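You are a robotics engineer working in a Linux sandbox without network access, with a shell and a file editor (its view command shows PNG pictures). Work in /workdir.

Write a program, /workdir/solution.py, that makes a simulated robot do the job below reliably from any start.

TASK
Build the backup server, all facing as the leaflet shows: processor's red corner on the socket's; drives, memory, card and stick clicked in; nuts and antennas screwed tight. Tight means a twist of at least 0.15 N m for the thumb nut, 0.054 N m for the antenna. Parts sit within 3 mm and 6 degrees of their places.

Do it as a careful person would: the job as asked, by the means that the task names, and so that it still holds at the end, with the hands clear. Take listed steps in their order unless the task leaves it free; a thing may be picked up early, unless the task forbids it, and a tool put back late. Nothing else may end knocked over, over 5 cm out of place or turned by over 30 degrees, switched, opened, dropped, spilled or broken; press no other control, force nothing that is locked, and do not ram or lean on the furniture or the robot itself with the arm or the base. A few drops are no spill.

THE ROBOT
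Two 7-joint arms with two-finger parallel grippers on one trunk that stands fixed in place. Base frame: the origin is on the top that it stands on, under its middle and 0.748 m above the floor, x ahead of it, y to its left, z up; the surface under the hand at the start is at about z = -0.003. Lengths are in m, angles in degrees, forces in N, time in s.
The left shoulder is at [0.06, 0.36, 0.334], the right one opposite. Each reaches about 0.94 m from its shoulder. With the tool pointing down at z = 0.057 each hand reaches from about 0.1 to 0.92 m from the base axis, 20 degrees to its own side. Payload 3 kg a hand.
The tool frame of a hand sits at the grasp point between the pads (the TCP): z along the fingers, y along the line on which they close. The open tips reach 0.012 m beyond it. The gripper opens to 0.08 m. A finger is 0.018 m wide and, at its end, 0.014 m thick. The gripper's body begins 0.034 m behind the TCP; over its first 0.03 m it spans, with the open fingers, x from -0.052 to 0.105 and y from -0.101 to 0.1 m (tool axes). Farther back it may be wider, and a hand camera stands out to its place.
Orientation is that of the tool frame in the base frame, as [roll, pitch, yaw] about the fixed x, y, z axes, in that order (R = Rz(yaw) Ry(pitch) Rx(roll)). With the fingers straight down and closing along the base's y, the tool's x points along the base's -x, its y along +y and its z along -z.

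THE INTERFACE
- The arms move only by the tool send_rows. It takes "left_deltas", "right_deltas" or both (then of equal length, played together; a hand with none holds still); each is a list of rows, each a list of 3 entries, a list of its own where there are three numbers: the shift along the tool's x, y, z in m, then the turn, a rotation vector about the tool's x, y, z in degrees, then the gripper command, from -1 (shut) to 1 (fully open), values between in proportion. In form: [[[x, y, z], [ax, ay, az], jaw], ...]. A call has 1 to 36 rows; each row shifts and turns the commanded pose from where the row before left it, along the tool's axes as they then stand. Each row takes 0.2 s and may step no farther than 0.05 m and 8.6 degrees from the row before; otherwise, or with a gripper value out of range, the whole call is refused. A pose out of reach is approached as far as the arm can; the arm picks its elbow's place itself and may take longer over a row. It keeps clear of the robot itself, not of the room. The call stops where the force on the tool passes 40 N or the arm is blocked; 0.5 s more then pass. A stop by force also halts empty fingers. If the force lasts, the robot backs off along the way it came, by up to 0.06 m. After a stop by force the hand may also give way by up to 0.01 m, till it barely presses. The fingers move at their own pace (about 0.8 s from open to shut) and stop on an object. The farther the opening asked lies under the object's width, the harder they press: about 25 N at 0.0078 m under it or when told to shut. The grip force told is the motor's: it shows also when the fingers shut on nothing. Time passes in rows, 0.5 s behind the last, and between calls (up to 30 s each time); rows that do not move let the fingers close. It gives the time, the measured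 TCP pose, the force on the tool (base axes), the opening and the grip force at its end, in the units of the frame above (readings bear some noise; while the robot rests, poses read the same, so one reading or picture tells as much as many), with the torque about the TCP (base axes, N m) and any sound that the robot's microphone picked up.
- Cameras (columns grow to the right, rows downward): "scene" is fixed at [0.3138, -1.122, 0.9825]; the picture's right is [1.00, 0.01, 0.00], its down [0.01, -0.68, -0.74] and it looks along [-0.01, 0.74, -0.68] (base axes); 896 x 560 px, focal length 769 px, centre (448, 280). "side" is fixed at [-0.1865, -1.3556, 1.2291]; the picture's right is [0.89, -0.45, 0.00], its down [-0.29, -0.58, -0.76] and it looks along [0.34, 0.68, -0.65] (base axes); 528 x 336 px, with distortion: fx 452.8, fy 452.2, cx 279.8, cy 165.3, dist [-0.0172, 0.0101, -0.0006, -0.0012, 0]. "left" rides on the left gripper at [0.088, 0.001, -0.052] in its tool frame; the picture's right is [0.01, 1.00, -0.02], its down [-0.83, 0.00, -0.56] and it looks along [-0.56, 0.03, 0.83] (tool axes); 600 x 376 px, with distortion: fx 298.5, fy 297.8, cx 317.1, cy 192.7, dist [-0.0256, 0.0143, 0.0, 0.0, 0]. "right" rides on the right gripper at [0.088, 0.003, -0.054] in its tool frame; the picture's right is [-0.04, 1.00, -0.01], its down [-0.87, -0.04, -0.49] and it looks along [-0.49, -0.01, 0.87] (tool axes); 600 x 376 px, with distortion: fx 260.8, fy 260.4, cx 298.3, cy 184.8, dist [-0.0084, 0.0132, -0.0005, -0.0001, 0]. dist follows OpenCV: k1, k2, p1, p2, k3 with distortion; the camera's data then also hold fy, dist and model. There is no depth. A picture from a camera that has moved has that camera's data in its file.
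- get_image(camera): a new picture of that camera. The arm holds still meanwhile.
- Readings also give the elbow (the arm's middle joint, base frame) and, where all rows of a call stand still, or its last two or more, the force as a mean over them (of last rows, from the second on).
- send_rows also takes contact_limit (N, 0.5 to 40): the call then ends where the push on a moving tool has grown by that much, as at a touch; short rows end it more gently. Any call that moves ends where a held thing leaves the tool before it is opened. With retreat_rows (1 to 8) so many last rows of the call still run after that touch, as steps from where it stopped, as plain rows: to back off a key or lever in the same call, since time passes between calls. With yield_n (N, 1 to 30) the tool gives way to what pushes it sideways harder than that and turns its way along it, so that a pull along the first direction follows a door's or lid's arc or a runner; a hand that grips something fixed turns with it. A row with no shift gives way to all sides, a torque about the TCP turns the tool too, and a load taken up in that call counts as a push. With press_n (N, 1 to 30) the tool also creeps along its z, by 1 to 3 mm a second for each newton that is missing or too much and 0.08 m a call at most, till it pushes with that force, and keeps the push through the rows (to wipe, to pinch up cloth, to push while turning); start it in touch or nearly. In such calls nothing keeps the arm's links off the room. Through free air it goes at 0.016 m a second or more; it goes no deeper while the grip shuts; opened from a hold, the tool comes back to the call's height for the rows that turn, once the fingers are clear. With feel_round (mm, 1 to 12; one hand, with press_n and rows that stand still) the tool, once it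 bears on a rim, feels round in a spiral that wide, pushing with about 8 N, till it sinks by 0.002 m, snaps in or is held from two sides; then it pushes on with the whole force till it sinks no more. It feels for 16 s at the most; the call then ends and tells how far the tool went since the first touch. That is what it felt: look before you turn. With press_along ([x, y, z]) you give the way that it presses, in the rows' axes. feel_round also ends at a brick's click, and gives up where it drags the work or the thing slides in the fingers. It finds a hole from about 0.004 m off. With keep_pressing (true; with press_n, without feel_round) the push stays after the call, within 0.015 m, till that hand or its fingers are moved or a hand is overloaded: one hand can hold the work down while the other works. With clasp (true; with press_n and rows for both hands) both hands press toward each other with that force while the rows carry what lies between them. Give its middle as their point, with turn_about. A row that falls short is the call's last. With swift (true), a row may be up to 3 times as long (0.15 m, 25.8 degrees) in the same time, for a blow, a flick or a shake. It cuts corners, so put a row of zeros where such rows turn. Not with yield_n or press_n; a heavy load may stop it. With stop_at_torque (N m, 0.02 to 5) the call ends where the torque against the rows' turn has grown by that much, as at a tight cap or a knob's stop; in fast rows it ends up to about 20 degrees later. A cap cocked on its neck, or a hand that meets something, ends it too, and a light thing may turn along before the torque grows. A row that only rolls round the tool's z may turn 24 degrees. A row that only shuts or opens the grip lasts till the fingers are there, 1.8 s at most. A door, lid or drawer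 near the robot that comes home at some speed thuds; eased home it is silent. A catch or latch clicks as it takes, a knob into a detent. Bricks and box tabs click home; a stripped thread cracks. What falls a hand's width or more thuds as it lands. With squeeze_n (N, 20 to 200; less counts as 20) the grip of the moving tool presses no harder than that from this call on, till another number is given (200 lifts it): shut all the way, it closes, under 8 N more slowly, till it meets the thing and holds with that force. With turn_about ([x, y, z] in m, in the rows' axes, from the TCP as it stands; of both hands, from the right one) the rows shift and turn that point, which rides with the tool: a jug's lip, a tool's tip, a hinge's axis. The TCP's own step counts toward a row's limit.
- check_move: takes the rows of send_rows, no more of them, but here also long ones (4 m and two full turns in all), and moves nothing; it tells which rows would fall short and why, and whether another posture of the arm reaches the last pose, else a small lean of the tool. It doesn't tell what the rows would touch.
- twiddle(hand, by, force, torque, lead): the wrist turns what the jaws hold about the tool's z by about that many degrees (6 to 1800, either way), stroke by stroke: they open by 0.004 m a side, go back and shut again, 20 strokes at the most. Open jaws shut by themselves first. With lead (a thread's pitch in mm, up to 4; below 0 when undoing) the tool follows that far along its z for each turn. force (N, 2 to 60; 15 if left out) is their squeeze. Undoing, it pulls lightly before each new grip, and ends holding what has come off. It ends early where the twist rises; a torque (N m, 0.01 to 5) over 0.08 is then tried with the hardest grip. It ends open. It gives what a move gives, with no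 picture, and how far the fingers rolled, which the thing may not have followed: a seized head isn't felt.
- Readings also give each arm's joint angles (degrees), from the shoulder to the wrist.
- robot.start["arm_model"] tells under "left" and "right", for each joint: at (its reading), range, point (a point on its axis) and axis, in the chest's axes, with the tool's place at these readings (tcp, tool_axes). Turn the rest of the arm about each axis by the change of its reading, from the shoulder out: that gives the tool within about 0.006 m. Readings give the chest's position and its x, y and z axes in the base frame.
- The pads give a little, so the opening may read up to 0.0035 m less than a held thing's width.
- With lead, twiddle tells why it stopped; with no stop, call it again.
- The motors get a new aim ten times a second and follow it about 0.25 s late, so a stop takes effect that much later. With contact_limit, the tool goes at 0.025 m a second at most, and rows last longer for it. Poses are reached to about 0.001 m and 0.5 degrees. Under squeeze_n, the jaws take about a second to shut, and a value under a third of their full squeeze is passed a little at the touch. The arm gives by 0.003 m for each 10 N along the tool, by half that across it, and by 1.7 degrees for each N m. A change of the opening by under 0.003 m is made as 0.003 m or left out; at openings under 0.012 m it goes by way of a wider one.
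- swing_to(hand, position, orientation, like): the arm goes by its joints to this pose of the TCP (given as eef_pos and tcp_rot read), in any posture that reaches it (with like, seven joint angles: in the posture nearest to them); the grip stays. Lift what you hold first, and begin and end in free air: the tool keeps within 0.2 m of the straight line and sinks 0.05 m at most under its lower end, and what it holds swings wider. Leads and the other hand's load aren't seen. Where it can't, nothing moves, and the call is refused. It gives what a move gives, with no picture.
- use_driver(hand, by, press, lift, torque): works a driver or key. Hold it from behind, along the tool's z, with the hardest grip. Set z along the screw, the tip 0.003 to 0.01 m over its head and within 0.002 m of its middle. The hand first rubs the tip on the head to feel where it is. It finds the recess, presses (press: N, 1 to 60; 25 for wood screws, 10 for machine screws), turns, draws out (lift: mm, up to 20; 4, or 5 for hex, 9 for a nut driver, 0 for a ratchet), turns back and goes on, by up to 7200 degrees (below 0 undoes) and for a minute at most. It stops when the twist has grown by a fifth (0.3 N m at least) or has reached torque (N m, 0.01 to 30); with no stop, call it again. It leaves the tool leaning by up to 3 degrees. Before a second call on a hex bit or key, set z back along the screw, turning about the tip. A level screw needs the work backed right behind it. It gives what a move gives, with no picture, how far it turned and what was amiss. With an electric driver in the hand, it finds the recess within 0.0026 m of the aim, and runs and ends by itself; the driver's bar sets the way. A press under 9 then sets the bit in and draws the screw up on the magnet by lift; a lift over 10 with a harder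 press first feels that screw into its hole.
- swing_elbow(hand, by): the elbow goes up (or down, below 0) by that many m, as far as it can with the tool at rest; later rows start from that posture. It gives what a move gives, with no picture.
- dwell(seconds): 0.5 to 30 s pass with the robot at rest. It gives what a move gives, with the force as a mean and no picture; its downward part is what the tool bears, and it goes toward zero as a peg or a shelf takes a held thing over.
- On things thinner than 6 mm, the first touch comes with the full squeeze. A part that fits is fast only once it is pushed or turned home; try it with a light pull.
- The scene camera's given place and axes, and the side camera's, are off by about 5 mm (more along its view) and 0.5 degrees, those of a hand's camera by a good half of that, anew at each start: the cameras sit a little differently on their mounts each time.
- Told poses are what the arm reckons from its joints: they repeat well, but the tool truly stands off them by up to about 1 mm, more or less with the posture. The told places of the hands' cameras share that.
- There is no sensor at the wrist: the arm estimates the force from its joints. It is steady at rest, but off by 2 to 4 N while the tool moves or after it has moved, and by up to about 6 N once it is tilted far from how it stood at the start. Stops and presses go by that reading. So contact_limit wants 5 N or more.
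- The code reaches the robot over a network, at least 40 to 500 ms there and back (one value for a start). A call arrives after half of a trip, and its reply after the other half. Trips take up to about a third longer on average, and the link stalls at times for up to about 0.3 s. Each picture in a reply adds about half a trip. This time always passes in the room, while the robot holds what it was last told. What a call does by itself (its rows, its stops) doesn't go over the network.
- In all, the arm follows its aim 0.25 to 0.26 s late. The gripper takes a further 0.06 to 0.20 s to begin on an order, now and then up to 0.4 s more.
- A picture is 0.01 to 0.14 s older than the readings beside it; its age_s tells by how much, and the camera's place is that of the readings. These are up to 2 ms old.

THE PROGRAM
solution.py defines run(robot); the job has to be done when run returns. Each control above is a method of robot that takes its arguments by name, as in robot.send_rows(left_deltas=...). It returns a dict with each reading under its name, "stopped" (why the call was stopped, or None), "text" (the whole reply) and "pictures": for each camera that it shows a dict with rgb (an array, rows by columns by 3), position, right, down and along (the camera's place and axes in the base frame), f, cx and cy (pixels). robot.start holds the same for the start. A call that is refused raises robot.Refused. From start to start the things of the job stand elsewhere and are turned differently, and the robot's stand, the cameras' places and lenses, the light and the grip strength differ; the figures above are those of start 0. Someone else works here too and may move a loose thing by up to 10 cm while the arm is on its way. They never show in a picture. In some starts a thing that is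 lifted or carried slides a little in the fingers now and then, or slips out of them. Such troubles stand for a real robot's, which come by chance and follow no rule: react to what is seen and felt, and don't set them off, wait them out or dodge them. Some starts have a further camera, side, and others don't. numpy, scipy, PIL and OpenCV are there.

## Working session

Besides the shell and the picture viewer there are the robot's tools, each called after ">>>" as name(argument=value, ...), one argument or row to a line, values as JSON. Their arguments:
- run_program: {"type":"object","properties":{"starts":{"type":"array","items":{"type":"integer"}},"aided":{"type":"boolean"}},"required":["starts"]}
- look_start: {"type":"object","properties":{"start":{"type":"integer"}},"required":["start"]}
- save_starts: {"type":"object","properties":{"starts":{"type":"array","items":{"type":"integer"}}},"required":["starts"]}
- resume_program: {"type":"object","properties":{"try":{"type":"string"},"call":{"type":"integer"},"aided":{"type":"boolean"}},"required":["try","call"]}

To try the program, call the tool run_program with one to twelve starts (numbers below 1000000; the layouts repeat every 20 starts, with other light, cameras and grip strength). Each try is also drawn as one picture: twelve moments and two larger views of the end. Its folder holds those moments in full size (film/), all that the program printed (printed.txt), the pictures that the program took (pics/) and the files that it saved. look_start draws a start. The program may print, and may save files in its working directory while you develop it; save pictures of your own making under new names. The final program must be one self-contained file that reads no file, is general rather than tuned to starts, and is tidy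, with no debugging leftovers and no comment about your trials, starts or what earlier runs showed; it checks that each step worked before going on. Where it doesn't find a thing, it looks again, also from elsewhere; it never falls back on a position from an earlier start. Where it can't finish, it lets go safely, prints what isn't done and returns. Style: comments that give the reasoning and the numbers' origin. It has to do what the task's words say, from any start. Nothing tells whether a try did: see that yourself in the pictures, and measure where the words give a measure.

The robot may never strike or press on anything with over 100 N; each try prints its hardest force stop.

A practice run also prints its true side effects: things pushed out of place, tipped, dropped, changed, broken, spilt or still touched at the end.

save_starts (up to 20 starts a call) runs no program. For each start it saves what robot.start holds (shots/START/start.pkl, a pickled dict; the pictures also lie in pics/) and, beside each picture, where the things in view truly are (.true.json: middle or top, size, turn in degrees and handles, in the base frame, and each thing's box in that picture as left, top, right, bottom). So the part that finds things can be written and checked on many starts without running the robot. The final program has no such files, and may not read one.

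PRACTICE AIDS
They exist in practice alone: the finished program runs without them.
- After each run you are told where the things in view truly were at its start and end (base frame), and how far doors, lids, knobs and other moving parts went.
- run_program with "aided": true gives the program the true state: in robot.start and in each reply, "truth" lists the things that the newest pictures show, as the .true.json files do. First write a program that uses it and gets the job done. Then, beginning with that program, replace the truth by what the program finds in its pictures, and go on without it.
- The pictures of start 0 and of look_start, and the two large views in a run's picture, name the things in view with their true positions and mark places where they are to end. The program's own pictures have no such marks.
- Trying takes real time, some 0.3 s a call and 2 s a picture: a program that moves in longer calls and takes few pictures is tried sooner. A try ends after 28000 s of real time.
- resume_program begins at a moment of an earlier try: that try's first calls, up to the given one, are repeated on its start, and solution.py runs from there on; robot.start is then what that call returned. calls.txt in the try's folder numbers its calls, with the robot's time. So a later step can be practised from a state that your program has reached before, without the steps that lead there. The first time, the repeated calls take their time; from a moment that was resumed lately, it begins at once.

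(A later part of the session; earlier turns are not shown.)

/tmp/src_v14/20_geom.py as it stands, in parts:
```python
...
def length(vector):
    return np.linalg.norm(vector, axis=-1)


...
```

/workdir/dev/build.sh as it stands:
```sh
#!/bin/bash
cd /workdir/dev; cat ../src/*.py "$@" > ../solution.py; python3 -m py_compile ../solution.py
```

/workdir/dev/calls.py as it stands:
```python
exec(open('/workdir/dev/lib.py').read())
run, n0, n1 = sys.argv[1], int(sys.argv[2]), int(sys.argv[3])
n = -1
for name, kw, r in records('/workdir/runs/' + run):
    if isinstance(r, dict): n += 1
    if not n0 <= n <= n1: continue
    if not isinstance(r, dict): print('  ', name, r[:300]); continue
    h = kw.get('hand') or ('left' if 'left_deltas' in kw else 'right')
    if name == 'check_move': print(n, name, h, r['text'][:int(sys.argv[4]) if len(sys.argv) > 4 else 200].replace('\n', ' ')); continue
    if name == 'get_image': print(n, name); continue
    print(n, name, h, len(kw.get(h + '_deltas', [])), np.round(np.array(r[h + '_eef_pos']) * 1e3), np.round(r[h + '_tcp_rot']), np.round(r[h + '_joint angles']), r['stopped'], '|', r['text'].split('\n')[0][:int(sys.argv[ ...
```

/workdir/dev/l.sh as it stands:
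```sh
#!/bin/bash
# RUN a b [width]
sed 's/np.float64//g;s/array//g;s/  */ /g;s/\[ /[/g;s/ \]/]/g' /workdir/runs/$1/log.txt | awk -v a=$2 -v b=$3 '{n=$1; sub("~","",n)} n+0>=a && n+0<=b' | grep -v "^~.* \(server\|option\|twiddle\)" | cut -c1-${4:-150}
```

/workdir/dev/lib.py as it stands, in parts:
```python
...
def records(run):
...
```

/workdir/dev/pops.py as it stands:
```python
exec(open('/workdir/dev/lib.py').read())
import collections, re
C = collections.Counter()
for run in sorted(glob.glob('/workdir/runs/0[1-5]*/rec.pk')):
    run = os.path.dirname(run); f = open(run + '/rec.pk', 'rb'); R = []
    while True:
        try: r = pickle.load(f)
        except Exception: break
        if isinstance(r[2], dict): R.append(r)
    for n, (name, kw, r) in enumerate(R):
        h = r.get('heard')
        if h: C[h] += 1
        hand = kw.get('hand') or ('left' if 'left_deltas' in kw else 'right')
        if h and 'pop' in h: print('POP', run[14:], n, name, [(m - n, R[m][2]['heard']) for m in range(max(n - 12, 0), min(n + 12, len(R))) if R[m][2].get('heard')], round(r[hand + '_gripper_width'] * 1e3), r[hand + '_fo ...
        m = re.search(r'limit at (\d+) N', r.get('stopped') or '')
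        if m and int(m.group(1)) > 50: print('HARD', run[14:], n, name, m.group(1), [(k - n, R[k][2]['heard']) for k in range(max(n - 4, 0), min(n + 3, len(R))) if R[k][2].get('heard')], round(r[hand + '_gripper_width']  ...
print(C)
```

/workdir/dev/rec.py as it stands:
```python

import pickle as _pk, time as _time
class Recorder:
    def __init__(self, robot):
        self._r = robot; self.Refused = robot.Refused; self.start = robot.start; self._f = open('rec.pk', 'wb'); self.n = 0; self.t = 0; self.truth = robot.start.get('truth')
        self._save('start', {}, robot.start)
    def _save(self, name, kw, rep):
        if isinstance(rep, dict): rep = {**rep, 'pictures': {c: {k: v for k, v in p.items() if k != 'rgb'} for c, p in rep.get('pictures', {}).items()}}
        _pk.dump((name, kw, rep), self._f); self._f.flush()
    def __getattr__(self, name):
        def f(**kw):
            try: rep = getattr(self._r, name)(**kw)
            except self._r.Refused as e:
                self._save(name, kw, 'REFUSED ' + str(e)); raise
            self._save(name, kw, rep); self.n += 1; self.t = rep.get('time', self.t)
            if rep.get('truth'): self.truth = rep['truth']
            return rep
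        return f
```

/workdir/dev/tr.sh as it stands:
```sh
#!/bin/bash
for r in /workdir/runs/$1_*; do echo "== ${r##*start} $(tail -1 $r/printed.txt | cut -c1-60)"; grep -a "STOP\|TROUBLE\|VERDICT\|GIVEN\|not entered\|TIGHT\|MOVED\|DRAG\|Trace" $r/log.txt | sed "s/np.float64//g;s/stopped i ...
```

```bash
cd /workdir; python3 dev/calls.py 041_start202 516 524 100 | sed 's/  */ /g;s/| time.*//;s/the commanded pose.*//' | cut -c1-200; python3 - <<'E'
exec(open('/workdir/dev/lib.py').read())
R = [r for r in records('/workdir/runs/041_start202') if isinstance(r[2], dict)]
print(R[519][1]['right_deltas'][22:26], R[519][2]['right_elbow'])
print([(t['name'], np.round(np.array(t['centre']) * 1e3).tolist(), t['yaw'], t['tilt']) for t in R[519][2]['truth'] if 'centre' in t and length(np.array(t['centre'][:2]) - (.371, -.135)) < .2])
E
diff <(grep -A16 "def put_down" /tmp/src_v10/60_job.py) <(grep -A16 "def put_down" src/60_job.py) | head -30
```

```text
516 send_rows right 6 [250. 115. 65.] [-180. -50. -90.] [-76. -55. 142. 92. 12. 91. -29.] stopped in row 6 (right hand): the force on the tool changed by as much as was asked; 
517 send_rows right 36 [256. 109. 347.] [178. -47. -88.] [-70. -30. 134. 86. -1. 115. -32.] None 
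518 send_rows right 36 [ 370. -137. 336.] [180. 40. -90.] [-97. 69. 117. 161. -36. 43. -36.] None 
519 send_rows right 27 [ 371. -135. 114.] [-178. 32. -88.] [-62. 34. 69. 164. -44. -1. -46.] stopped in row 25 (right hand): the force on the tool passed its limit at 109 N (the readings are from afte
520 send_rows right 1 [ 371. -135. 114.] [-178. 33. -89.] [-62. 35. 68. 164. -44. -2. -46.] None 
521 send_rows right 7 [ 371. -135. 153.] [-178. 33. -89.] [-77. 39. 84. 166. -44. 8. -44.] None 
522 send_rows right 6 [ 372. -135. 251.] [-178. 33. -89.] [-96. 54. 110. 165. -39. 30. -40.] None 
523 swing_to right 0 [ 371. -134. 251.] [-178. 33. -89.] [ 57. -31. -29. 166. 31. 27. -87.] None 
524 send_rows right 12 [246. 114. 194.] [180. -50. -90.] [ 62. 34. 14. 93. -18. 104. -9.] None 
[[[0.0063, -0.0, 0.0075], [-0.0, 0.0, 0.0], -1.0], [[0.0062, -0.0, 0.0074], [-0.0, 0.0, 0.0], -1.0], [[0.0063, -0.0, 0.0075], [-0.0, 0.0, 0.0], -1.0], [[0.0063, -0.0, 0.0074], [-0.0, 0.0, 0.0], -1.0]] [0.222, -0.5009, 0.58]
[('hard drive', [237.0, -265.0, 54.0], -2.0, 0), ('hard drive', [285.0, -267.0, 54.0], -2.0, 0), ('hard drive', [333.0, -269.0, 54.0], -2.0, 0), ('hard drive', [380.0, -271.0, 54.0], -2.0, 0), ('network card', [371.0, -121.0, 96.0], 2.0, 82), ('antenna', [428.0, -282.0, 54.0], 101.0, 0)]
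5,17c5,17
<         body = body.at(shift(*scene.open_place(arm.shoulder, grip.part) - body.middle[:2], scene.table - body.bottom) @ body.pose)
<         log('  open place', body.middle.round()) #dev
<         tool = min((body.spun(angle).pose @ grip.hold for angle in range(0, 360, 30)), key=lambda tool: arm.effort(tool)
<                    - 10 * scene.room(self.moving(arm, shift(z=MAT) @ tool, grip), grip.part))
<         self.go(arm, shift(z=HOLDER_TOP + 5) @ tool, GENTLE_STEP)
<         arm.feel_to(shift(z=-2) @ tool, 2, 10)
<         self.let_go()
< 
<     # The whole ---------------------------------------------------------------------------------
< 
<     def install(self, part, seats, loosely):
<         if part.body is None:
<             self.look_again(part)
---
>         for _ in range(3):
>             step = np.r_[scene.open_place(arm.shoulder, grip.part) - body.middle[:2], scene.table - body.bottom]
>             body = body.at(shift(*step) @ body.pose)
>             log('  open place', body.middle.round()) #dev
>             tools = sorted((body.spun(angle).pose @ grip.hold for angle in range(0, 360, 30)), key=lambda tool: arm.effort(tool)
>                            - 10 * min(scene.room(self.moving(arm, shift(z=MAT) @ tool, grip), grip.part), 10))
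>             for tool in tools[:5]:
>                 over = shift(z=HOLDER_TOP + 5) @ tool
>                 if arm.reaches(self.way(arm, arm.aim, over, grip) + [tool]):
>                     self.go(arm, over, GENTLE_STEP)
>                     arm.feel_to(shift(z=-2) @ tool, 1.6, 10)
>                     return self.let_go()
>             self.untwist()
```

```bash
cd /workdir
rm -rf /tmp/src_v15; cp -r src /tmp/src_v15; bash dev/build.sh rec.py log.py
```

```text
(no output)
```

>>> run_program(
  starts=[306,307,312,315,318,303,319,302,309,317],
  aided=true,
)

```text
start 306: the program ran to its end; ended at 1674 s after 962 calls; force stops 0; side effects: none; picture: runs/051_start306/film.png
truly, at the start (base frame, m): backup server middle [0.297, 0.071, 0.04], turned 152.0 degrees; coin cell middle [0.235, 0.314, 0.017], turned -14.0 degrees; processor middle [0.31, 0.268, 0.018], turned -11.0 degrees; heat sink middle [0.391, 0.401, 0.021], turned -95.0 degrees; cooling fan middle [0.483, 0.393, 0.012], turned -95.0 degrees; hard drive middle [0.22, -0.206, 0.058], turned -2.0 degrees; hard drive middle [0.254, -0.209, 0.058], turned -5.0 degrees; hard drive middle [0.288, -0.21, 0.058], turned -6.0 degrees; hard drive middle [0.378, -0.204, 0.058], turned -6.0 degrees; memory module middle [0.259, 0.419, 0.023], turned 85.0 degrees; memory module middle [0.291, 0.418, 0.023], turned 87.0 degrees; network card middle [0.194, -0.332, 0.031], turned 175.0 degrees; boot stick middle [0.25, -0.336, 0.033], turned 82.0 degrees; thumb nut middle [0.35, 0.224, 0.015], turned -136.0 degrees; antenna middle [0.431, -0.235, 0.058], turned -85.0 degrees; thumb nut middle [0.44, 0.226, 0.015], turned 21.0 degrees
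truly, at the end (base frame, m): backup server middle [0.296, 0.071, 0.04], turned 153.0 degrees; coin cell middle [0.33, 0.112, 0.03], turned 152.0 degrees; processor middle [0.388, 0.066, 0.024], turned 153.0 degrees; heat sink middle [0.389, 0.066, 0.042], turned -27.0 degrees; cooling fan middle [0.39, 0.066, 0.062], turned -27.0 degrees; hard drive middle [0.19, 0.13, 0.071], turned 153.0 degrees; hard drive middle [0.216, 0.117, 0.071], turned 153.0 degrees; hard drive middle [0.267, 0.091, 0.071], turned 153.0 degrees; hard drive middle [0.241, 0.104, 0.071], turned 153.0 degrees; memory module middle [0.347, -0.016, 0.036], turned -27.0 degrees; memory module middle [0.361, 0.011, 0.036], turned -27.0 degrees; network card middle [0.287, 0.03, 0.045], turned 153.0 degrees; boot stick middle [0.257, 0.167, 0.046], turned -27.0 degrees; thumb nut middle [0.356, 0.082, 0.077], turned -130.0 degrees; antenna middle [0.159, 0.063, 0.08], turned 85.0 degrees; thumb nut middle [0.422, 0.049, 0.076], turned 132.0 degrees
The server is built.

start 307: the program ran to its end; ended at 1573 s after 919 calls; force stops 0; side effects: none; picture: runs/051_start307/film.png
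truly, at the start (base frame, m): backup server middle [0.31, 0.006, 0.037], turned -99.0 degrees; coin cell middle [0.274, 0.273, 0.013], turned -4.0 degrees; processor middle [0.335, 0.233, 0.015], turned 14.0 degrees; heat sink middle [0.405, 0.369, 0.017], turned -93.0 degrees; cooling fan middle [0.499, 0.365, 0.009], turned -93.0 degrees; hard drive middle [0.24, -0.247, 0.055], turned -4.0 degrees; hard drive middle [0.27, -0.271, 0.055], turned 8.0 degrees; hard drive middle [0.344, -0.255, 0.055], turned -4.0 degrees; hard drive middle [0.375, -0.252, 0.055], turned 3.0 degrees; memory module middle [0.283, 0.381, 0.019], turned 95.0 degrees; memory module middle [0.342, 0.371, 0.019], turned 87.0 degrees; network card middle [0.234, -0.378, 0.028], turned 176.0 degrees; boot stick middle [0.322, -0.387, 0.03], turned 99.0 degrees; thumb nut middle [0.463, 0.231, 0.011], turned 105.0 degrees; antenna middle [0.465, -0.248, 0.055], turned -49.0 degrees; thumb nut middle [0.436, 0.211, 0.011], turned 104.0 degrees
truly, at the end (base frame, m): backup server middle [0.309, 0.005, 0.037], turned -99.0 degrees; coin cell middle [0.259, 0.025, 0.027], turned -99.0 degrees; processor middle [0.285, 0.097, 0.021], turned -99.0 degrees; heat sink middle [0.285, 0.096, 0.039], turned -98.0 degrees; cooling fan middle [0.286, 0.097, 0.059], turned -99.0 degrees; hard drive middle [0.286, -0.116, 0.069], turned -99.0 degrees; hard drive middle [0.299, -0.029, 0.069], turned -99.0 degrees; hard drive middle [0.295, -0.058, 0.069], turned -99.0 degrees; hard drive middle [0.29, -0.087, 0.069], turned -99.0 degrees; memory module middle [0.378, 0.082, 0.033], turned 81.0 degrees; memory module middle [0.347, 0.087, 0.033], turned -99.0 degrees; network card middle [0.352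, 0.01, 0.042], turned -98.0 degrees; boot stick middle [0.229, -0.063, 0.044], turned 81.0 degrees; thumb nut middle [0.291, 0.133, 0.074], turned -146.0 degrees; antenna middle [0.373, -0.043, 0.078], turned -36.0 degrees; thumb nut middle [0.279, 0.059, 0.074], turned -56.0 degrees
The server is built.

start 312: the program ran to its end; ended at 1555 s after 866 calls; force stops 1, the hardest at 44 N; side effects: none; picture: runs/051_start312/film.png
truly, at the start (base frame, m): backup server middle [0.325, 0.099, 0.041], turned 18.0 degrees; coin cell middle [0.248, 0.42, 0.018], turned -9.0 degrees; processor middle [0.313, 0.35, 0.02], turned 179.0 degrees; heat sink middle [0.404, 0.478, 0.022], turned -98.0 degrees; cooling fan middle [0.496, 0.465, 0.014], turned -98.0 degrees; hard drive middle [0.215, -0.127, 0.06], turned -6.0 degrees; hard drive middle [0.266, -0.133, 0.06], turned -6.0 degrees; hard drive middle [0.317, -0.138, 0.06], turned -6.0 degrees; hard drive middle [0.344, -0.149, 0.06], turned 0.0 degrees; memory module middle [0.252, 0.505, 0.024], turned 77.0 degrees; memory module middle [0.31, 0.5, 0.024], turned 93.0 degrees; network card middle [0.203, -0.255, 0.033], turned 174.0 degrees; boot stick middle [0.259, -0.27, 0.035], turned -88.0 degrees; thumb nut middle [0.379, 0.304, 0.016], turned 99.0 degrees; antenna middle [0.426, -0.171, 0.06], turned 165.0 degrees; thumb nut middle [0.485, 0.3, 0.016], turned -20.0 degrees
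truly, at the end (base frame, m): backup server middle [0.323, 0.1, 0.041], turned 18.0 degrees; coin cell middle [0.327, 0.047, 0.032], turned -162.0 degrees; processor middle [0.252, 0.039, 0.026], turned 18.0 degrees; heat sink middle [0.253, 0.04, 0.043], turned -162.0 degrees; cooling fan middle [0.253, 0.039, 0.064], turned -162.0 degrees; hard drive middle [0.358, 0.107, 0.073], turned 18.0 degrees; hard drive middle [0.385, 0.116, 0.073], turned 18.0 degrees; hard drive middle [0.413, 0.125, 0.073], turned 17.0 degrees; hard drive middle [0.44, 0.133, 0.073], turned 18.0 degrees; memory module middle [0.224, 0.128, 0.038], turned 18.0 degrees; memory module middle [0.234, 0.098, 0.038], turned 18.0 degrees; network card middle [0.3, 0.136, 0.046], turned 18.0 degrees; boot stick middle [0.418, 0.059, 0.049], turned -162.0 degrees; thumb nut middle [0.288, 0.05, 0.079], turned 57.0 degrees; antenna middle [0.337, 0.179, 0.082], turned -14.0 degrees; thumb nut middle [0.217, 0.028, 0.078], turned -129.0 degrees
thumb nut: the force on the tool passed its limit at 44 N (the readings are from after the stop); the commanded pose is now the measured one
The server is built.

start 315: the program ran to its end; ended at 1803 s after 896 calls; force stops 1, the hardest at 40 N; side effects: none; picture: runs/051_start315/film.png
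truly, at the start (base frame, m): backup server middle [0.303, 0.013, 0.033], turned 173.0 degrees; coin cell middle [0.289, 0.189, 0.012], turned -17.0 degrees; processor middle [0.347, 0.173, 0.013], turned 0.0 degrees; heat sink middle [0.416, 0.299, 0.015], turned -93.0 degrees; cooling fan middle [0.504, 0.295, 0.008], turned -93.0 degrees; hard drive middle [0.236, -0.318, 0.051], turned -4.0 degrees; hard drive middle [0.277, -0.32, 0.051], turned 12.0 degrees; hard drive middle [0.349, -0.317, 0.051], turned -3.0 degrees; hard drive middle [0.412, -0.322, 0.051], turned -2.0 degrees; memory module middle [0.29, 0.31, 0.017], turned 88.0 degrees; memory module middle [0.323, 0.295, 0.017], turned 103.0 degrees; network card middle [0.263, -0.427, 0.025], turned 163.0 degrees; boot stick middle [0.339, -0.432, 0.027], turned 81.0 degrees; thumb nut middle [0.393, 0.148, 0.01], turned -178.0 degrees; antenna middle [0.453, -0.309, 0.051], turned -45.0 degrees; thumb nut middle [0.466, 0.168, 0.01], turned 172.0 degrees
truly, at the end (base frame, m): backup server middle [0.303, 0.015, 0.033], turned 173.0 degrees; coin cell middle [0.321, 0.063, 0.024], turned -6.0 degrees; processor middle [0.387, 0.041, 0.019], turned 173.0 degrees; heat sink middle [0.388, 0.04, 0.035], turned -7.0 degrees; cooling fan middle [0.387, 0.041, 0.055], turned -6.0 degrees; hard drive middle [0.27, 0.023, 0.063], turned 173.0 degrees; hard drive middle [0.243, 0.026, 0.063], turned 173.0 degrees; hard drive middle [0.216, 0.029, 0.063], turned 174.0 degrees; hard drive middle [0.189, 0.032, 0.063], turned 173.0 degrees; memory module middle [0.377, -0.047, 0.03], turned -7.0 degrees; memory module middle [0.38, -0.018, 0.03], turned -7.0 degrees; network card middle [0.309, -0.025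, 0.038], turned 174.0 degrees; boot stick middle [0.237, 0.087, 0.041], turned -7.0 degrees; thumb nut middle [0.352, 0.044, 0.069], turned 138.0 degrees; antenna middle [0.26, -0.047, 0.072], turned -156.0 degrees; thumb nut middle [0.422, 0.036, 0.068], turned -158.0 degrees
thumb nut: it was moved
The server is built.

start 318: the program ran to its end; ended at 1678 s after 895 calls; force stops 0; side effects: none; picture: runs/051_start318/film.png
truly, at the start (base frame, m): backup server middle [0.333, -0.064, 0.031], turned -178.0 degrees; coin cell middle [0.242, 0.204, 0.009], turned -5.0 degrees; processor middle [0.323, 0.163, 0.011], turned -161.0 degrees; heat sink middle [0.381, 0.297, 0.013], turned -90.0 degrees; cooling fan middle [0.469, 0.298, 0.005], turned -90.0 degrees; hard drive middle [0.242, -0.333, 0.048], turned 1.0 degrees; hard drive middle [0.308, -0.324, 0.048], turned 1.0 degrees; hard drive middle [0.357, -0.323, 0.048], turned 0.0 degrees; hard drive middle [0.383, -0.335, 0.048], turned -5.0 degrees; memory module middle [0.241, 0.277, 0.015], turned 96.0 degrees; memory module middle [0.294, 0.31, 0.015], turned 93.0 degrees; network card middle [0.263, -0.446, 0.023], turned -180.0 degrees; boot stick middle [0.344, -0.444, 0.025], turned 113.0 degrees; thumb nut middle [0.462, 0.156, 0.007], turned 138.0 degrees; antenna middle [0.476, -0.309, 0.048], turned -85.0 degrees; thumb nut middle [0.402, 0.11, 0.0], turned 59.0 degrees
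truly, at the end (base frame, m): backup server middle [0.331, -0.064, 0.031], turned -177.0 degrees; coin cell middle [0.34, -0.014, 0.022], turned 4.0 degrees; processor middle [0.409, -0.025, 0.017], turned -177.0 degrees; heat sink middle [0.409, -0.024, 0.033], turned -177.0 degrees; cooling fan middle [0.41, -0.024, 0.052], turned -177.0 degrees; hard drive middle [0.298, -0.062, 0.061], turned -177.0 degrees; hard drive middle [0.27, -0.063, 0.061], turned -177.0 degrees; hard drive middle [0.243, -0.064, 0.061], turned -177.0 degrees; hard drive middle [0.216, -0.066, 0.061], turned -177.0 degrees; memory module middle [0.414, -0.112, 0.028], turned 3.0 degrees; memory module middle [0.413, -0.083, 0.028], turned 3.0 degrees; network card middle [0.343, -0.102, 0.036], turned -178.0 degrees; boot stick middle [0.254, -0.004, 0.037], turned 3.0 degrees; thumb nut middle [0.445, -0.023, 0.065], turned 49.0 degrees; antenna middle [0.299, -0.132, 0.07], turned 151.0 degrees; thumb nut middle [0.375, -0.026, 0.066], turned -137.0 degrees
The server is built.

start 303: the program ran to its end; ended at 3007 s after 1696 calls; force stops 0; side effects: server antenna0 is still touched; picture: runs/051_start303/film.png
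truly, at the start (base frame, m): backup server middle [0.297, -0.07, 0.03], turned -26.0 degrees; coin cell middle [0.221, 0.245, 0.009], turned 176.0 degrees; processor middle [0.299, 0.206, 0.01], turned 173.0 degrees; heat sink middle [0.357, 0.335, 0.012], turned -89.0 degrees; cooling fan middle [0.443, 0.336, 0.005], turned -89.0 degrees; hard drive middle [0.241, -0.289, 0.047], turned 0.0 degrees; hard drive middle [0.289, -0.289, 0.047], turned 0.0 degrees; hard drive middle [0.337, -0.289, 0.047], turned 0.0 degrees; hard drive middle [0.385, -0.288, 0.047], turned 0.0 degrees; memory module middle [0.246, 0.323, 0.014], turned 90.0 degrees; memory module middle [0.292, 0.349, 0.014], turned 95.0 degrees; network card middle [0.244, -0.409, 0.022], turned -180.0 degrees; boot stick middle [0.322, -0.41, 0.024], turned -112.0 degrees; thumb nut middle [0.441, 0.152, -0.001], turned 116.0 degrees; antenna middle [0.458, -0.298, 0.047], turned -67.0 degrees; thumb nut middle [0.375, 0.19, 0.007], turned 172.0 degrees
truly, at the end (base frame, m): backup server middle [0.296, -0.07, 0.03], turned -26.0 degrees; coin cell middle [0.265, -0.107, 0.021], turned 154.0 degrees; processor middle [0.21, -0.065, 0.016], turned -26.0 degrees; heat sink middle [0.21, -0.066, 0.032], turned -27.0 degrees; cooling fan middle [0.208, -0.066, 0.051], turned -27.0 degrees; hard drive middle [0.396, -0.124, 0.061], turned -26.0 degrees; hard drive middle [0.372, -0.112, 0.061], turned -26.0 degrees; hard drive middle [0.348, -0.1, 0.061], turned -26.0 degrees; hard drive middle [0.324, -0.088, 0.061], turned -26.0 degrees; memory module middle [0.248, 0.012, 0.027], turned -27.0 degrees; memory module middle [0.235, -0.014, 0.027], turned -26.0 degrees; network card middle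 [0.304, -0.031, 0.035], turned -27.0 degrees; boot stick middle [0.294, -0.403, 0.013], turned -108.0 degrees; thumb nut middle [0.178, -0.05, 0.064], turned 12.0 degrees; antenna middle [0.356, -0.029, 0.094], turned -33.0 degrees; thumb nut middle [0.24, -0.081, 0.065], turned -48.0 degrees
processor: it is not home
coin cell: the fingers do not get round it
coin cell: the fingers do not get round it
coin cell: it had to be drawn into the open
coin cell: it had to be drawn into the open
coin cell: it had to be drawn into the open
coin cell: it had to be drawn into the open
TIME UP

start 319: the program ran to its end; ended at 1999 s after 949 calls; force stops 0; side effects: none; picture: runs/051_start319/film.png
truly, at the start (base frame, m): backup server middle [0.312, -0.113, 0.035], turned -68.0 degrees; processor middle [0.324, 0.142, 0.015], turned 5.0 degrees; heat sink middle [0.386, 0.275, 0.017], turned -88.0 degrees; cooling fan middle [0.474, 0.279, 0.009], turned -88.0 degrees; hard drive middle [0.265, -0.356, 0.052], turned -5.0 degrees; hard drive middle [0.333, -0.347, 0.052], turned 2.0 degrees; hard drive middle [0.382, -0.345, 0.052], turned 2.0 degrees; hard drive middle [0.431, -0.343, 0.052], turned 2.0 degrees; memory module middle [0.246, 0.267, 0.019], turned 99.0 degrees; memory module middle [0.292, 0.26, 0.019], turned 93.0 degrees; network card middle [0.292, -0.471, 0.027], turned -178.0 degrees; boot stick middle [0.363, -0.45, 0.029], turned -97.0 degrees; thumb nut middle [0.544, 0.149, 0.005], turned -96.0 degrees; antenna middle [0.519, -0.329, 0.052], turned -63.0 degrees; thumb nut middle [0.498, 0.118, 0.011], turned 179.0 degrees; antenna middle [0.508, -0.438, 0.052], turned -178.0 degrees
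truly, at the end (base frame, m): backup server middle [0.311, -0.112, 0.035], turned -68.0 degrees; coin cell middle [0.262, -0.119, 0.026], turned -68.0 degrees; processor middle [0.248, -0.05, 0.021], turned -68.0 degrees; heat sink middle [0.248, -0.05, 0.037], turned -68.0 degrees; cooling fan middle [0.247, -0.049, 0.056], turned -68.0 degrees; hard drive middle [0.32, -0.144, 0.065], turned -68.0 degrees; hard drive middle [0.33, -0.169, 0.065], turned -68.0 degrees; hard drive middle [0.34, -0.195, 0.065], turned -68.0 degrees; hard drive middle [0.35, -0.22, 0.065], turned -68.0 degrees; memory module middle [0.329, -0.017, 0.032], turned -68.0 degrees; memory module middle [0.302, -0.028, 0.032], turned -68.0 degrees; network card middle [0.343, -0.087, 0.04], turned -68.0 degrees; boot stick middle [0.279, -0.205, 0.042], turned 112.0 degrees; thumb nut middle [0.235, -0.017, 0.069], turned 114.0 degrees; antenna middle [0.415, -0.192, 0.074], turned -168.0 degrees; thumb nut middle [0.261, -0.082, 0.071], turned 178.0 degrees
The server is built.

start 302: the program ran to its end; ended at 3009 s after 1579 calls; force stops 3, the hardest at 221 N; side effects: none; picture: runs/051_start302/film.png
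truly, at the start (base frame, m): backup server middle [0.259, 0.06, 0.037], turned 0.0 degrees; processor middle [0.336, 0.231, 0.017], turned 1.0 degrees; heat sink middle [0.398, 0.361, 0.019], turned -89.0 degrees; cooling fan middle [0.484, 0.362, 0.012], turned -89.0 degrees; hard drive middle [0.237, -0.266, 0.054], turned -2.0 degrees; hard drive middle [0.285, -0.267, 0.054], turned -2.0 degrees; hard drive middle [0.333, -0.269, 0.054], turned -2.0 degrees; hard drive middle [0.381, -0.271, 0.054], turned -2.0 degrees; memory module middle [0.284, 0.374, 0.021], turned 87.0 degrees; memory module middle [0.329, 0.365, 0.021], turned 90.0 degrees; network card middle [0.236, -0.386, 0.029], turned 178.0 degrees; boot stick middle [0.321, -0.385, 0.031], turned 72.0 degrees; thumb nut middle [0.41, 0.219, 0.014], turned -160.0 degrees; antenna middle [0.428, -0.282, 0.054], turned 101.0 degrees; thumb nut middle [0.475, 0.151, 0.006], turned -122.0 degrees; antenna middle [0.449, -0.369, 0.054], turned 178.0 degrees
truly, at the end (base frame, m): backup server middle [0.247, 0.057, 0.037], turned 1.0 degrees; coin cell middle [0.237, 0.01, 0.028], turned 2.0 degrees; processor middle [0.168, 0.02, 0.023], turned 2.0 degrees; heat sink middle [0.169, 0.02, 0.039], turned -178.0 degrees; cooling fan middle [0.168, 0.02, 0.058], turned -178.0 degrees; hard drive middle [0.36, 0.056, 0.068], turned 1.0 degrees; hard drive middle [0.28, 0.054, 0.066], turned 2.0 degrees; hard drive middle [0.307, 0.055, 0.066], turned 2.0 degrees; hard drive middle [0.334, 0.045, 0.075], turned 2.0 degrees; memory module middle [0.166, 0.107, 0.034], turned 1.0 degrees; memory module middle [0.167, 0.078, 0.034], turned 1.0 degrees; network card middle [0.236, 0.095, 0.041], turned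 1.0 degrees; boot stick middle [0.322, -0.004, 0.043], turned 1.0 degrees; thumb nut middle [0.203, 0.021, 0.072], turned 107.0 degrees; antenna middle [0.28, 0.123, 0.075], turned 94.0 degrees; thumb nut middle [0.134, 0.02, 0.071], turned -18.0 degrees
network card: stopped in row 28 (left hand): the held thing left the tool; the commanded pose is now the measured one
network card: stopped in row 28 (left hand): the held thing left the tool; the commanded pose is now the measured one
network card: it is not home
thumb nut: the force on the tool passed its limit at 172 N (the readings are from after the stop); the commanded pose is now the measured one
boot stick: stopped in row 5 (left hand): the held thing left the tool; the commanded pose is now the measured one
hard drive: stopped in row 1 (right hand): the held thing left the tool; the commanded pose is now the measured one
TIME UP

start 309: the program ran to its end; ended at 2088 s after 1267 calls; force stops 1, the hardest at 40 N; side effects: none; picture: runs/051_start309/film.png
truly, at the start (base frame, m): backup server middle [0.26, 0.057, 0.036], turned 13.0 degrees; coin cell middle [0.265, 0.309, 0.013], turned -7.0 degrees; processor middle [0.332, 0.26, 0.015], turned -179.0 degrees; heat sink middle [0.41, 0.391, 0.017], turned -97.0 degrees; cooling fan middle [0.502, 0.38, 0.009], turned -97.0 degrees; hard drive middle [0.207, -0.196, 0.055], turned -6.0 degrees; hard drive middle [0.244, -0.19, 0.055], turned -7.0 degrees; hard drive middle [0.331, -0.209, 0.055], turned -8.0 degrees; hard drive middle [0.362, -0.213, 0.055], turned -6.0 degrees; memory module middle [0.283, 0.391, 0.019], turned 84.0 degrees; memory module middle [0.347, 0.396, 0.019], turned 99.0 degrees; network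 card middle [0.196, -0.324, 0.028], turned 174.0 degrees; boot stick middle [0.245, -0.321, 0.03], turned 99.0 degrees; thumb nut middle [0.454, 0.243, 0.011], turned -92.0 degrees; antenna middle [0.419, -0.246, 0.055], turned 29.0 degrees; thumb nut middle [0.483, 0.197, 0.011], turned -178.0 degrees
truly, at the end (base frame, m): backup server middle [0.257, 0.058, 0.036], turned 12.0 degrees; coin cell middle [0.257, 0.005, 0.027], turned 13.0 degrees; processor middle [0.182, 0.004, 0.021], turned 12.0 degrees; heat sink middle [0.183, 0.003, 0.038], turned -168.0 degrees; cooling fan middle [0.182, 0.003, 0.059], turned -168.0 degrees; hard drive middle [0.377, 0.08, 0.068], turned 12.0 degrees; hard drive middle [0.349, 0.074, 0.068], turned 12.0 degrees; hard drive middle [0.293, 0.062, 0.068], turned 12.0 degrees; hard drive middle [0.321, 0.068, 0.068], turned 12.0 degrees; memory module middle [0.162, 0.094, 0.033], turned 12.0 degrees; memory module middle [0.169, 0.064, 0.034], turned -167.0 degrees; network card middle [0.238, 0.096, 0.041], turned 12.0 degrees; boot stick middle [0.348, 0.008, 0.043], turned 12.0 degrees; thumb nut middle [0.218, 0.011, 0.074], turned -61.0 degrees; antenna middle [0.279, 0.135, 0.077], turned -123.0 degrees; thumb nut middle [0.145, -0.005, 0.073], turned -48.0 degrees
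memory module: it is not home
memory module: it is not home
The server is built.

start 317: the program ran to its end; ended at 1869 s after 932 calls; force stops 0; side effects: none; picture: runs/051_start317/film.png
truly, at the start (base frame, m): backup server middle [0.344, -0.134, 0.036], turned 8.0 degrees; coin cell middle [0.224, 0.182, 0.014], turned -5.0 degrees; processor middle [0.308, 0.124, 0.016], turned 6.0 degrees; heat sink middle [0.356, 0.254, 0.018], turned -86.0 degrees; cooling fan middle [0.442, 0.259, 0.011], turned -86.0 degrees; hard drive middle [0.274, -0.373, 0.053], turned 4.0 degrees; hard drive middle [0.321, -0.37, 0.053], turned 4.0 degrees; hard drive middle [0.369, -0.367, 0.053], turned 4.0 degrees; hard drive middle [0.396, -0.365, 0.053], turned 14.0 degrees; memory module middle [0.244, 0.246, 0.02], turned 100.0 degrees; memory module middle [0.28, 0.253, 0.02], turned 94.0 degrees; network card middle [0.284, -0.492, 0.028], turned -176.0 degrees; boot stick middle [0.368, -0.476, 0.03], turned 84.0 degrees; thumb nut middle [0.366, 0.069, 0.005], turned 130.0 degrees; antenna middle [0.479, -0.386, 0.053], turned -74.0 degrees; thumb nut middle [0.486, 0.124, 0.013], turned -42.0 degrees
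truly, at the end (base frame, m): backup server middle [0.343, -0.133, 0.036], turned 8.0 degrees; coin cell middle [0.339, -0.182, 0.027], turned 8.0 degrees; processor middle [0.269, -0.177, 0.022], turned 8.0 degrees; heat sink middle [0.27, -0.177, 0.038], turned -172.0 degrees; cooling fan middle [0.27, -0.178, 0.057], turned -172.0 degrees; hard drive middle [0.376, -0.133, 0.065], turned 8.0 degrees; hard drive middle [0.402, -0.129, 0.065], turned 8.0 degrees; hard drive middle [0.429, -0.126, 0.065], turned 8.0 degrees; hard drive middle [0.455, -0.122, 0.065], turned 8.0 degrees; memory module middle [0.258, -0.093, 0.033], turned 8.0 degrees; memory module middle [0.262, -0.121, 0.033], turned 8.0 degrees; network card middle [0.328, -0.097, 0.04], turned 7.0 degrees; boot stick middle [0.424, -0.186, 0.042], turned 8.0 degrees; thumb nut middle [0.303, -0.173, 0.07], turned 42.0 degrees; antenna middle [0.369, -0.064, 0.074], turned -168.0 degrees; thumb nut middle [0.235, -0.182, 0.07], turned -123.0 degrees
memory module: stopped in row 12 (right hand): the held thing left the tool; the commanded pose is now the measured one
The server is built.
```

```bash
cd /workdir; grep -n "TIME UP" dev/*.py src/*.py | cut -c1-200; bash dev/tr.sh 051 30 | grep -v "^== .* built" | cut -c1-170
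```

```text
dev/log.py:27:    except TimeUp: print('TIME UP'); _log('TIME UP')
== 302 TIME UP
265 STOP 28 (left hand): the held thing left the tool; None [ 237. -386. 70.]
308 STOP 28 (left hand): the held thing left the tool; None [ 236. -385. 69.]
381 STOP 2 (left hand): passed its limit at 41 N None [251. 99. 58.]
390 TROUBLE it is not home
987 STOP passed its limit at 172 N stop); the commanded pose is None [144. 21. 88.]
987 TROUBLE passed its limit at 172 N 
988 STOP 1 (right hand): passed its limit at 221 N (the readings are from after th None [134. 22. 85.]
1253 STOP 5 (left hand): the held thing left the tool; thud [321. -4. 164.]
1418 STOP 1 (right hand): the held thing left the tool; None [333. 56. 169.]
== 303 TIME UP
142 TROUBLE it is not home
534 TROUBLE the fingers do not get round it
570 TROUBLE the fingers do not get round it
582 DRAG [-35. 0. 0.] 40 [ 246. -418. 1.]
588 TROUBLE it had to be drawn into the open
671 DRAG [34. -9. 0.] 20 [ 244. -426. 1.]
677 TROUBLE it had to be drawn into the open
772 DRAG [30. 17. 0.] 20 [ 246. -416. 2.]
782 TROUBLE it had to be drawn into the open
953 DRAG [-35. 0. 0.] 40 [ 248. -417. 1.]
959 TROUBLE it had to be drawn into the open
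1533 MOVED antenna [-4.1 81.5 7.7] y0 t0
1673 not entered [0.3 0.7 0.3] [-0.2 0.4 0.5] [ 0.5 -0.7 0.3] [0.5 0.1 0.3] [-0.9 -2.6 0.6] y0 t3
242 TROUBLE it is not home
299 TROUBLE it is not home
324 STOP 13 (left hand): passed its limit at 40 N None [170. 61. 47.]
1264 VERDICT [('heat sink', 0, [2.1, -1.1, -1.0], 0, 0), ]
505 STOP passed its limit at 44 N stop); the commanded pose is n None [218. 29. 87.]
505 TROUBLE passed its limit at 44 N 
122 STOP 13 (left hand): passed its limit at 40 N None [388. 38. 30.]
428 MOVED thumb nut [45. 50.3 0.7] y0 t0
446 TROUBLE it was moved
186 STOP 12 (right hand): the held thing left the tool; thud [298. 160. 180.]
```

```bash
cd /workdir && sed -n 1,32p dev/log.py | cut -c1-220; bash dev/l.sh 051_start303 330 1160 165 | grep -v "^~\| closer\| option" | head -60
```

```text
np.set_printoptions(precision=2, suppress=True, linewidth=200)
def start_log(robot):
    global REC, LOG
    REC = Recorder(robot); LOG = open('log.txt', 'w'); return REC
def log(*a, quiet=False):
    print('%s%d' % ('~' * bool(quiet), REC.n), *a, file=LOG, flush=True)
def six(T): return np.r_[T[:3, 3], rotvec(T)].round(1)
def dump_cal(job): _pk.dump((job.scene.server.pose, job.scene.server.scale, {a.name: a.mount.error for a in job.arms}, {a.name: a.mount.white for a in job.arms}), open('cal.pk', 'wb'))
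def true_error(part, body=None):
    body = body or part.body
    t = min([t for t in REC.truth or [] if t['name'] == part.kind.name], key=lambda t: length(np.array(t['centre']) * 1e3 - body.middle), default=None)
    true_error.size = length(np.array(t['centre']) * 1e3 - body.middle) if t else 0
    if t: return '%s y%d t%d' % (((np.array(t['centre']) * 1e3 - body.middle) @ body.pose[:3, :3]).round(1), 0 if part.kind.tight else round(wrap(t['yaw'] + part.kind.yaw - yaw_of(body.pose), part.kind.period)), t['tilt'
def show(job, name):
    a = job.grip.arm; r = a.reply
    log("  " + name, six(job.off_seat())[:3], (r['stopped'] or '').split('): ')[-1][:40], r.get('heard') or '', r.get('fingers rolled') or '', quiet=name == "twiddle" and not r["stopped"])
class TimeUp(BaseException): pass
CAP = 3000
_log = log
def log(*a, quiet=False):
    _log(*a, quiet=quiet)
    if REC.t > CAP: raise TimeUp()
_run = run
def run(robot):
    try: _run(robot)
    except TimeUp: print('TIME UP'); _log('TIME UP')
    _log('END %ds' % REC.t)
SEEN = {}
def note_truth(job):
    T = REC.truth or []; srv = [t for t in T if t['name'] == 'backup server']
    if not srv or job.scene.server is None: return
391 no viewpoint
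391 no viewpoint
394 no viewpoint
419 no viewpoint
419 no viewpoint
419 no viewpoint
422 no viewpoint
422 found coin cell 0.35 (([-1. , 0.56]), ([245.5, -415.2, -8.5, -0. , 0. , 89.7]), '[660.1 27.9 7.9] y-4 t0')
430 MAKE ROOM
430 == hard drive [241. -289. 47.] 709s
475 MAKE ROOM
475 == hard drive [289. -289. 47.] 765s
522 located 2 [-2.8 0.1 -0.6 0. -0. -1.8] 0.53 0.4 0 [661.6 49.1 8.5] y-2 t0 
525 pre 0.2 [661.6 49.1 8.5] y-2 t0
531 located 2 [0.1 -0. 0. 0. -0. -0.5] 0.51 0.4 0 [661.1 54.9 8.5] y-1 t0 
534 TROUBLE the fingers do not get round it
537 == coin cell [245. -418. 1.] 862s
558 located 2 [0.2 -0.4 0. -0. 0. 0.8] 0.54 0.4 0 [661.5 46.6 8.5] y-2 t0 
561 pre 0.18 [661.5 46.6 8.5] y-2 t0
567 located 2 [-0.1 0.3 -0. 0. -0. -1.2] 0.49 0.4 0 [660.6 59.8 8.5] y-1 t0 
570 TROUBLE the fingers do not get round it
573 == coin cell [246. -418. 1.] 914s
582 DRAG [-35. 0. 0.] 40 [246. -418. 1.]
588 TROUBLE it had to be drawn into the open
591 == coin cell None 960s
613 no viewpoint
613 no viewpoint
613 no viewpoint
616 no viewpoint
622 no viewpoint
625 no viewpoint
631 no viewpoint
631 no viewpoint
631 no viewpoint
634 no viewpoint
634 found coin cell 0.45 (([-1. , 0.56]), ([243.8, -435.8, 1.2, -69.5, -69.1, -69.5]), '[7.8 -26.9 671.] y-47 t0')
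636 MAKE ROOM
636 == hard drive [337. -289. 47.] 1035s
668 to table None
671 DRAG [34. -9. 0.] 20 [244. -426. 1.]
677 TROUBLE it had to be drawn into the open
680 == coin cell None 1140s
706 no viewpoint
706 no viewpoint
706 no viewpoint
709 no viewpoint
715 no viewpoint
718 no viewpoint
730 no viewpoint
736 found coin cell 0.45 (([-1. , 0.57]), ([245.6, -406.1, 1.7, 66.8, -67.3, 71.7]), '[43.9 19.1 -659.5] y-19 t0')
738 MAKE ROOM
738 == hard drive [385. -288. 47.] 1242s
759 server 1 [0.2 -0.3 -0.1 -0. -0. 0.2] [(0.39), (0.39)]
761 server 2 [-0. 0.1 -0.1 -0. -0. 0.] [(0.4), (0.41)]
767 to table None
772 DRAG [30. 17. 0.] 20 [246. -416. 2.]
782 TROUBLE it had to be drawn into the open
785 == coin cell None 1374s
807 server 4 [0. -0.2 0. 0. 0. -0.4] [(0.38), (0.38)]
811 no viewpoint
```

```bash
cd /workdir && python3 dev/calls.py 051_start302 972 992 100 | sed 's/  */ /g;s/| time.*//;s/the commanded pose.*//;s/(the readings.*//' | cut -c1-170; echo; python3 dev/calls.py 051_start312 497 508 100 | sed 's/  */ /g;s/| time.*//;s/the commanded pose.*//;s/(the readings.*//' | cut -c1-170
```

```text
972 send_rows right 1 [146. 23. 85.] [180. 1. -19.] [ 9. 16. 59. 155. -39. 21. -56.] None 
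973 send_rows right 2 [145. 23. 84.] [-180. 0. 21.] [ 2. 21. 65. 154. -49. 25. -89.] None 
974 send_rows right 1 [145. 24. 85.] [-180. 0. 21.] [ 3. 21. 64. 154. -49. 25. -88.] None 
975 twiddle right 0 [144. 23. 85.] [180. 0. -19.] [ 10. 16. 59. 155. -39. 21. -55.] None 
976 send_rows right 1 [145. 23. 85.] [180. 0. -19.] [ 10. 16. 59. 155. -39. 21. -56.] None 
977 send_rows right 2 [144. 22. 85.] [-180. 0. 21.] [ 3. 21. 65. 154. -49. 25. -89.] None 
978 send_rows right 1 [146. 23. 85.] [-180. 0. 21.] [ 3. 21. 65. 154. -48. 25. -89.] None 
979 twiddle right 0 [146. 23. 85.] [180. 1. -20.] [ 10. 16. 59. 155. -39. 21. -56.] None 
980 send_rows right 1 [146. 23. 85.] [180. 1. -20.] [ 10. 16. 59. 155. -39. 21. -56.] None 
981 send_rows right 2 [146. 23. 85.] [180. 0. 21.] [ 3. 21. 65. 154. -48. 25. -89.] None 
982 send_rows right 1 [145. 23. 85.] [180. 0. 21.] [ 3. 21. 65. 154. -48. 25. -90.] None 
983 twiddle right 0 [146. 23. 85.] [-180. 0. 7.] [ 5. 19. 63. 154. -45. 24. -78.] the twist at the wrist rose to the torque asked for 
984 send_rows right 1 [146. 23. 85.] [-180. 0. 7.] [ 5. 19. 63. 154. -45. 24. -78.] None 
985 send_rows right 2 [146. 23. 85.] [-180. 0. 21.] [ 3. 21. 65. 154. -48. 25. -89.] None 
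986 send_rows right 1 [146. 24. 85.] [180. 0. 21.] [ 3. 21. 64. 154. -48. 25. -89.] None 
987 twiddle right 0 [144. 21. 88.] [180. 0. 8.] [ 4. 18. 65. 154. -44. 24. -79.] the force on the tool passed its limit at 172 N 
988 send_rows right 1 [134. 22. 85.] [-180. 1. 8.] [ 5. 19. 64. 154. -46. 24. -77.] stopped in row 1 (right hand): the force on the tool passed its limit at 221 N 
989 send_rows right 1 [134. 21. 85.] [-180. 1. 8.] [ 5. 19. 64. 155. -46. 24. -77.] None 
990 send_rows right 8 [133. 22. 132.] [-180. 1. 8.] [-22. 19. 94. 156. -37. 30. -83.] None 
991 check_move right every row is in reach
992 send_rows right 1 [146. 24. 150.] [-180. 0. 1.] [-30. 20. 101. 155. -37. 34. -77.] None 

497 send_rows left 6 [218. 28. 88.] [180. 0. 161.] [-10. 12. 66. 160. -36. 19. 71.] None 
498 send_rows left 1 [217. 28. 88.] [180. 0. 161.] [-10. 12. 66. 160. -36. 19. 71.] None 
499 swing_elbow left 0 [218. 29. 88.] [180. 0. 161.] [-24. 27. 75. 157. -61. 31. 88.] None 
500 twiddle left 0 [218. 29. 87.] [180. 0. 41.] [-26. 33. 77. 156. -67. 35. -29.] None 
501 send_rows left 1 [218. 29. 87.] [180. 0. 41.] [-26. 33. 77. 156. -67. 35. -29.] None 
502 send_rows left 6 [218. 28. 87.] [180. 0. 161.] [-11. 12. 67. 160. -37. 19. 72.] None 
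503 send_rows left 1 [218. 28. 87.] [180. -0. 160.] [-11. 13. 67. 160. -38. 19. 72.] None 
504 swing_elbow left 0 [218. 28. 87.] [180. 0. 160.] [-24. 29. 76. 156. -63. 32. 89.] None 
505 twiddle left 0 [218. 29. 87.] [180. 0. 160.] [-24. 29. 76. 156. -63. 32. 89.] the force on the tool passed its limit at 44 N 
506 send_rows left 1 [218. 29. 87.] [180. 0. 160.] [-24. 29. 76. 156. -63. 32. 89.] None 
507 send_rows left 1 [218. 29. 87.] [180. 0. 160.] [-24. 29. 76. 156. -63. 32. 89.] None 
508 send_rows left 8 [217. 29. 133.] [180. 0. 160.] [-41. 32. 95. 158. -56. 40. 83.] None 
```

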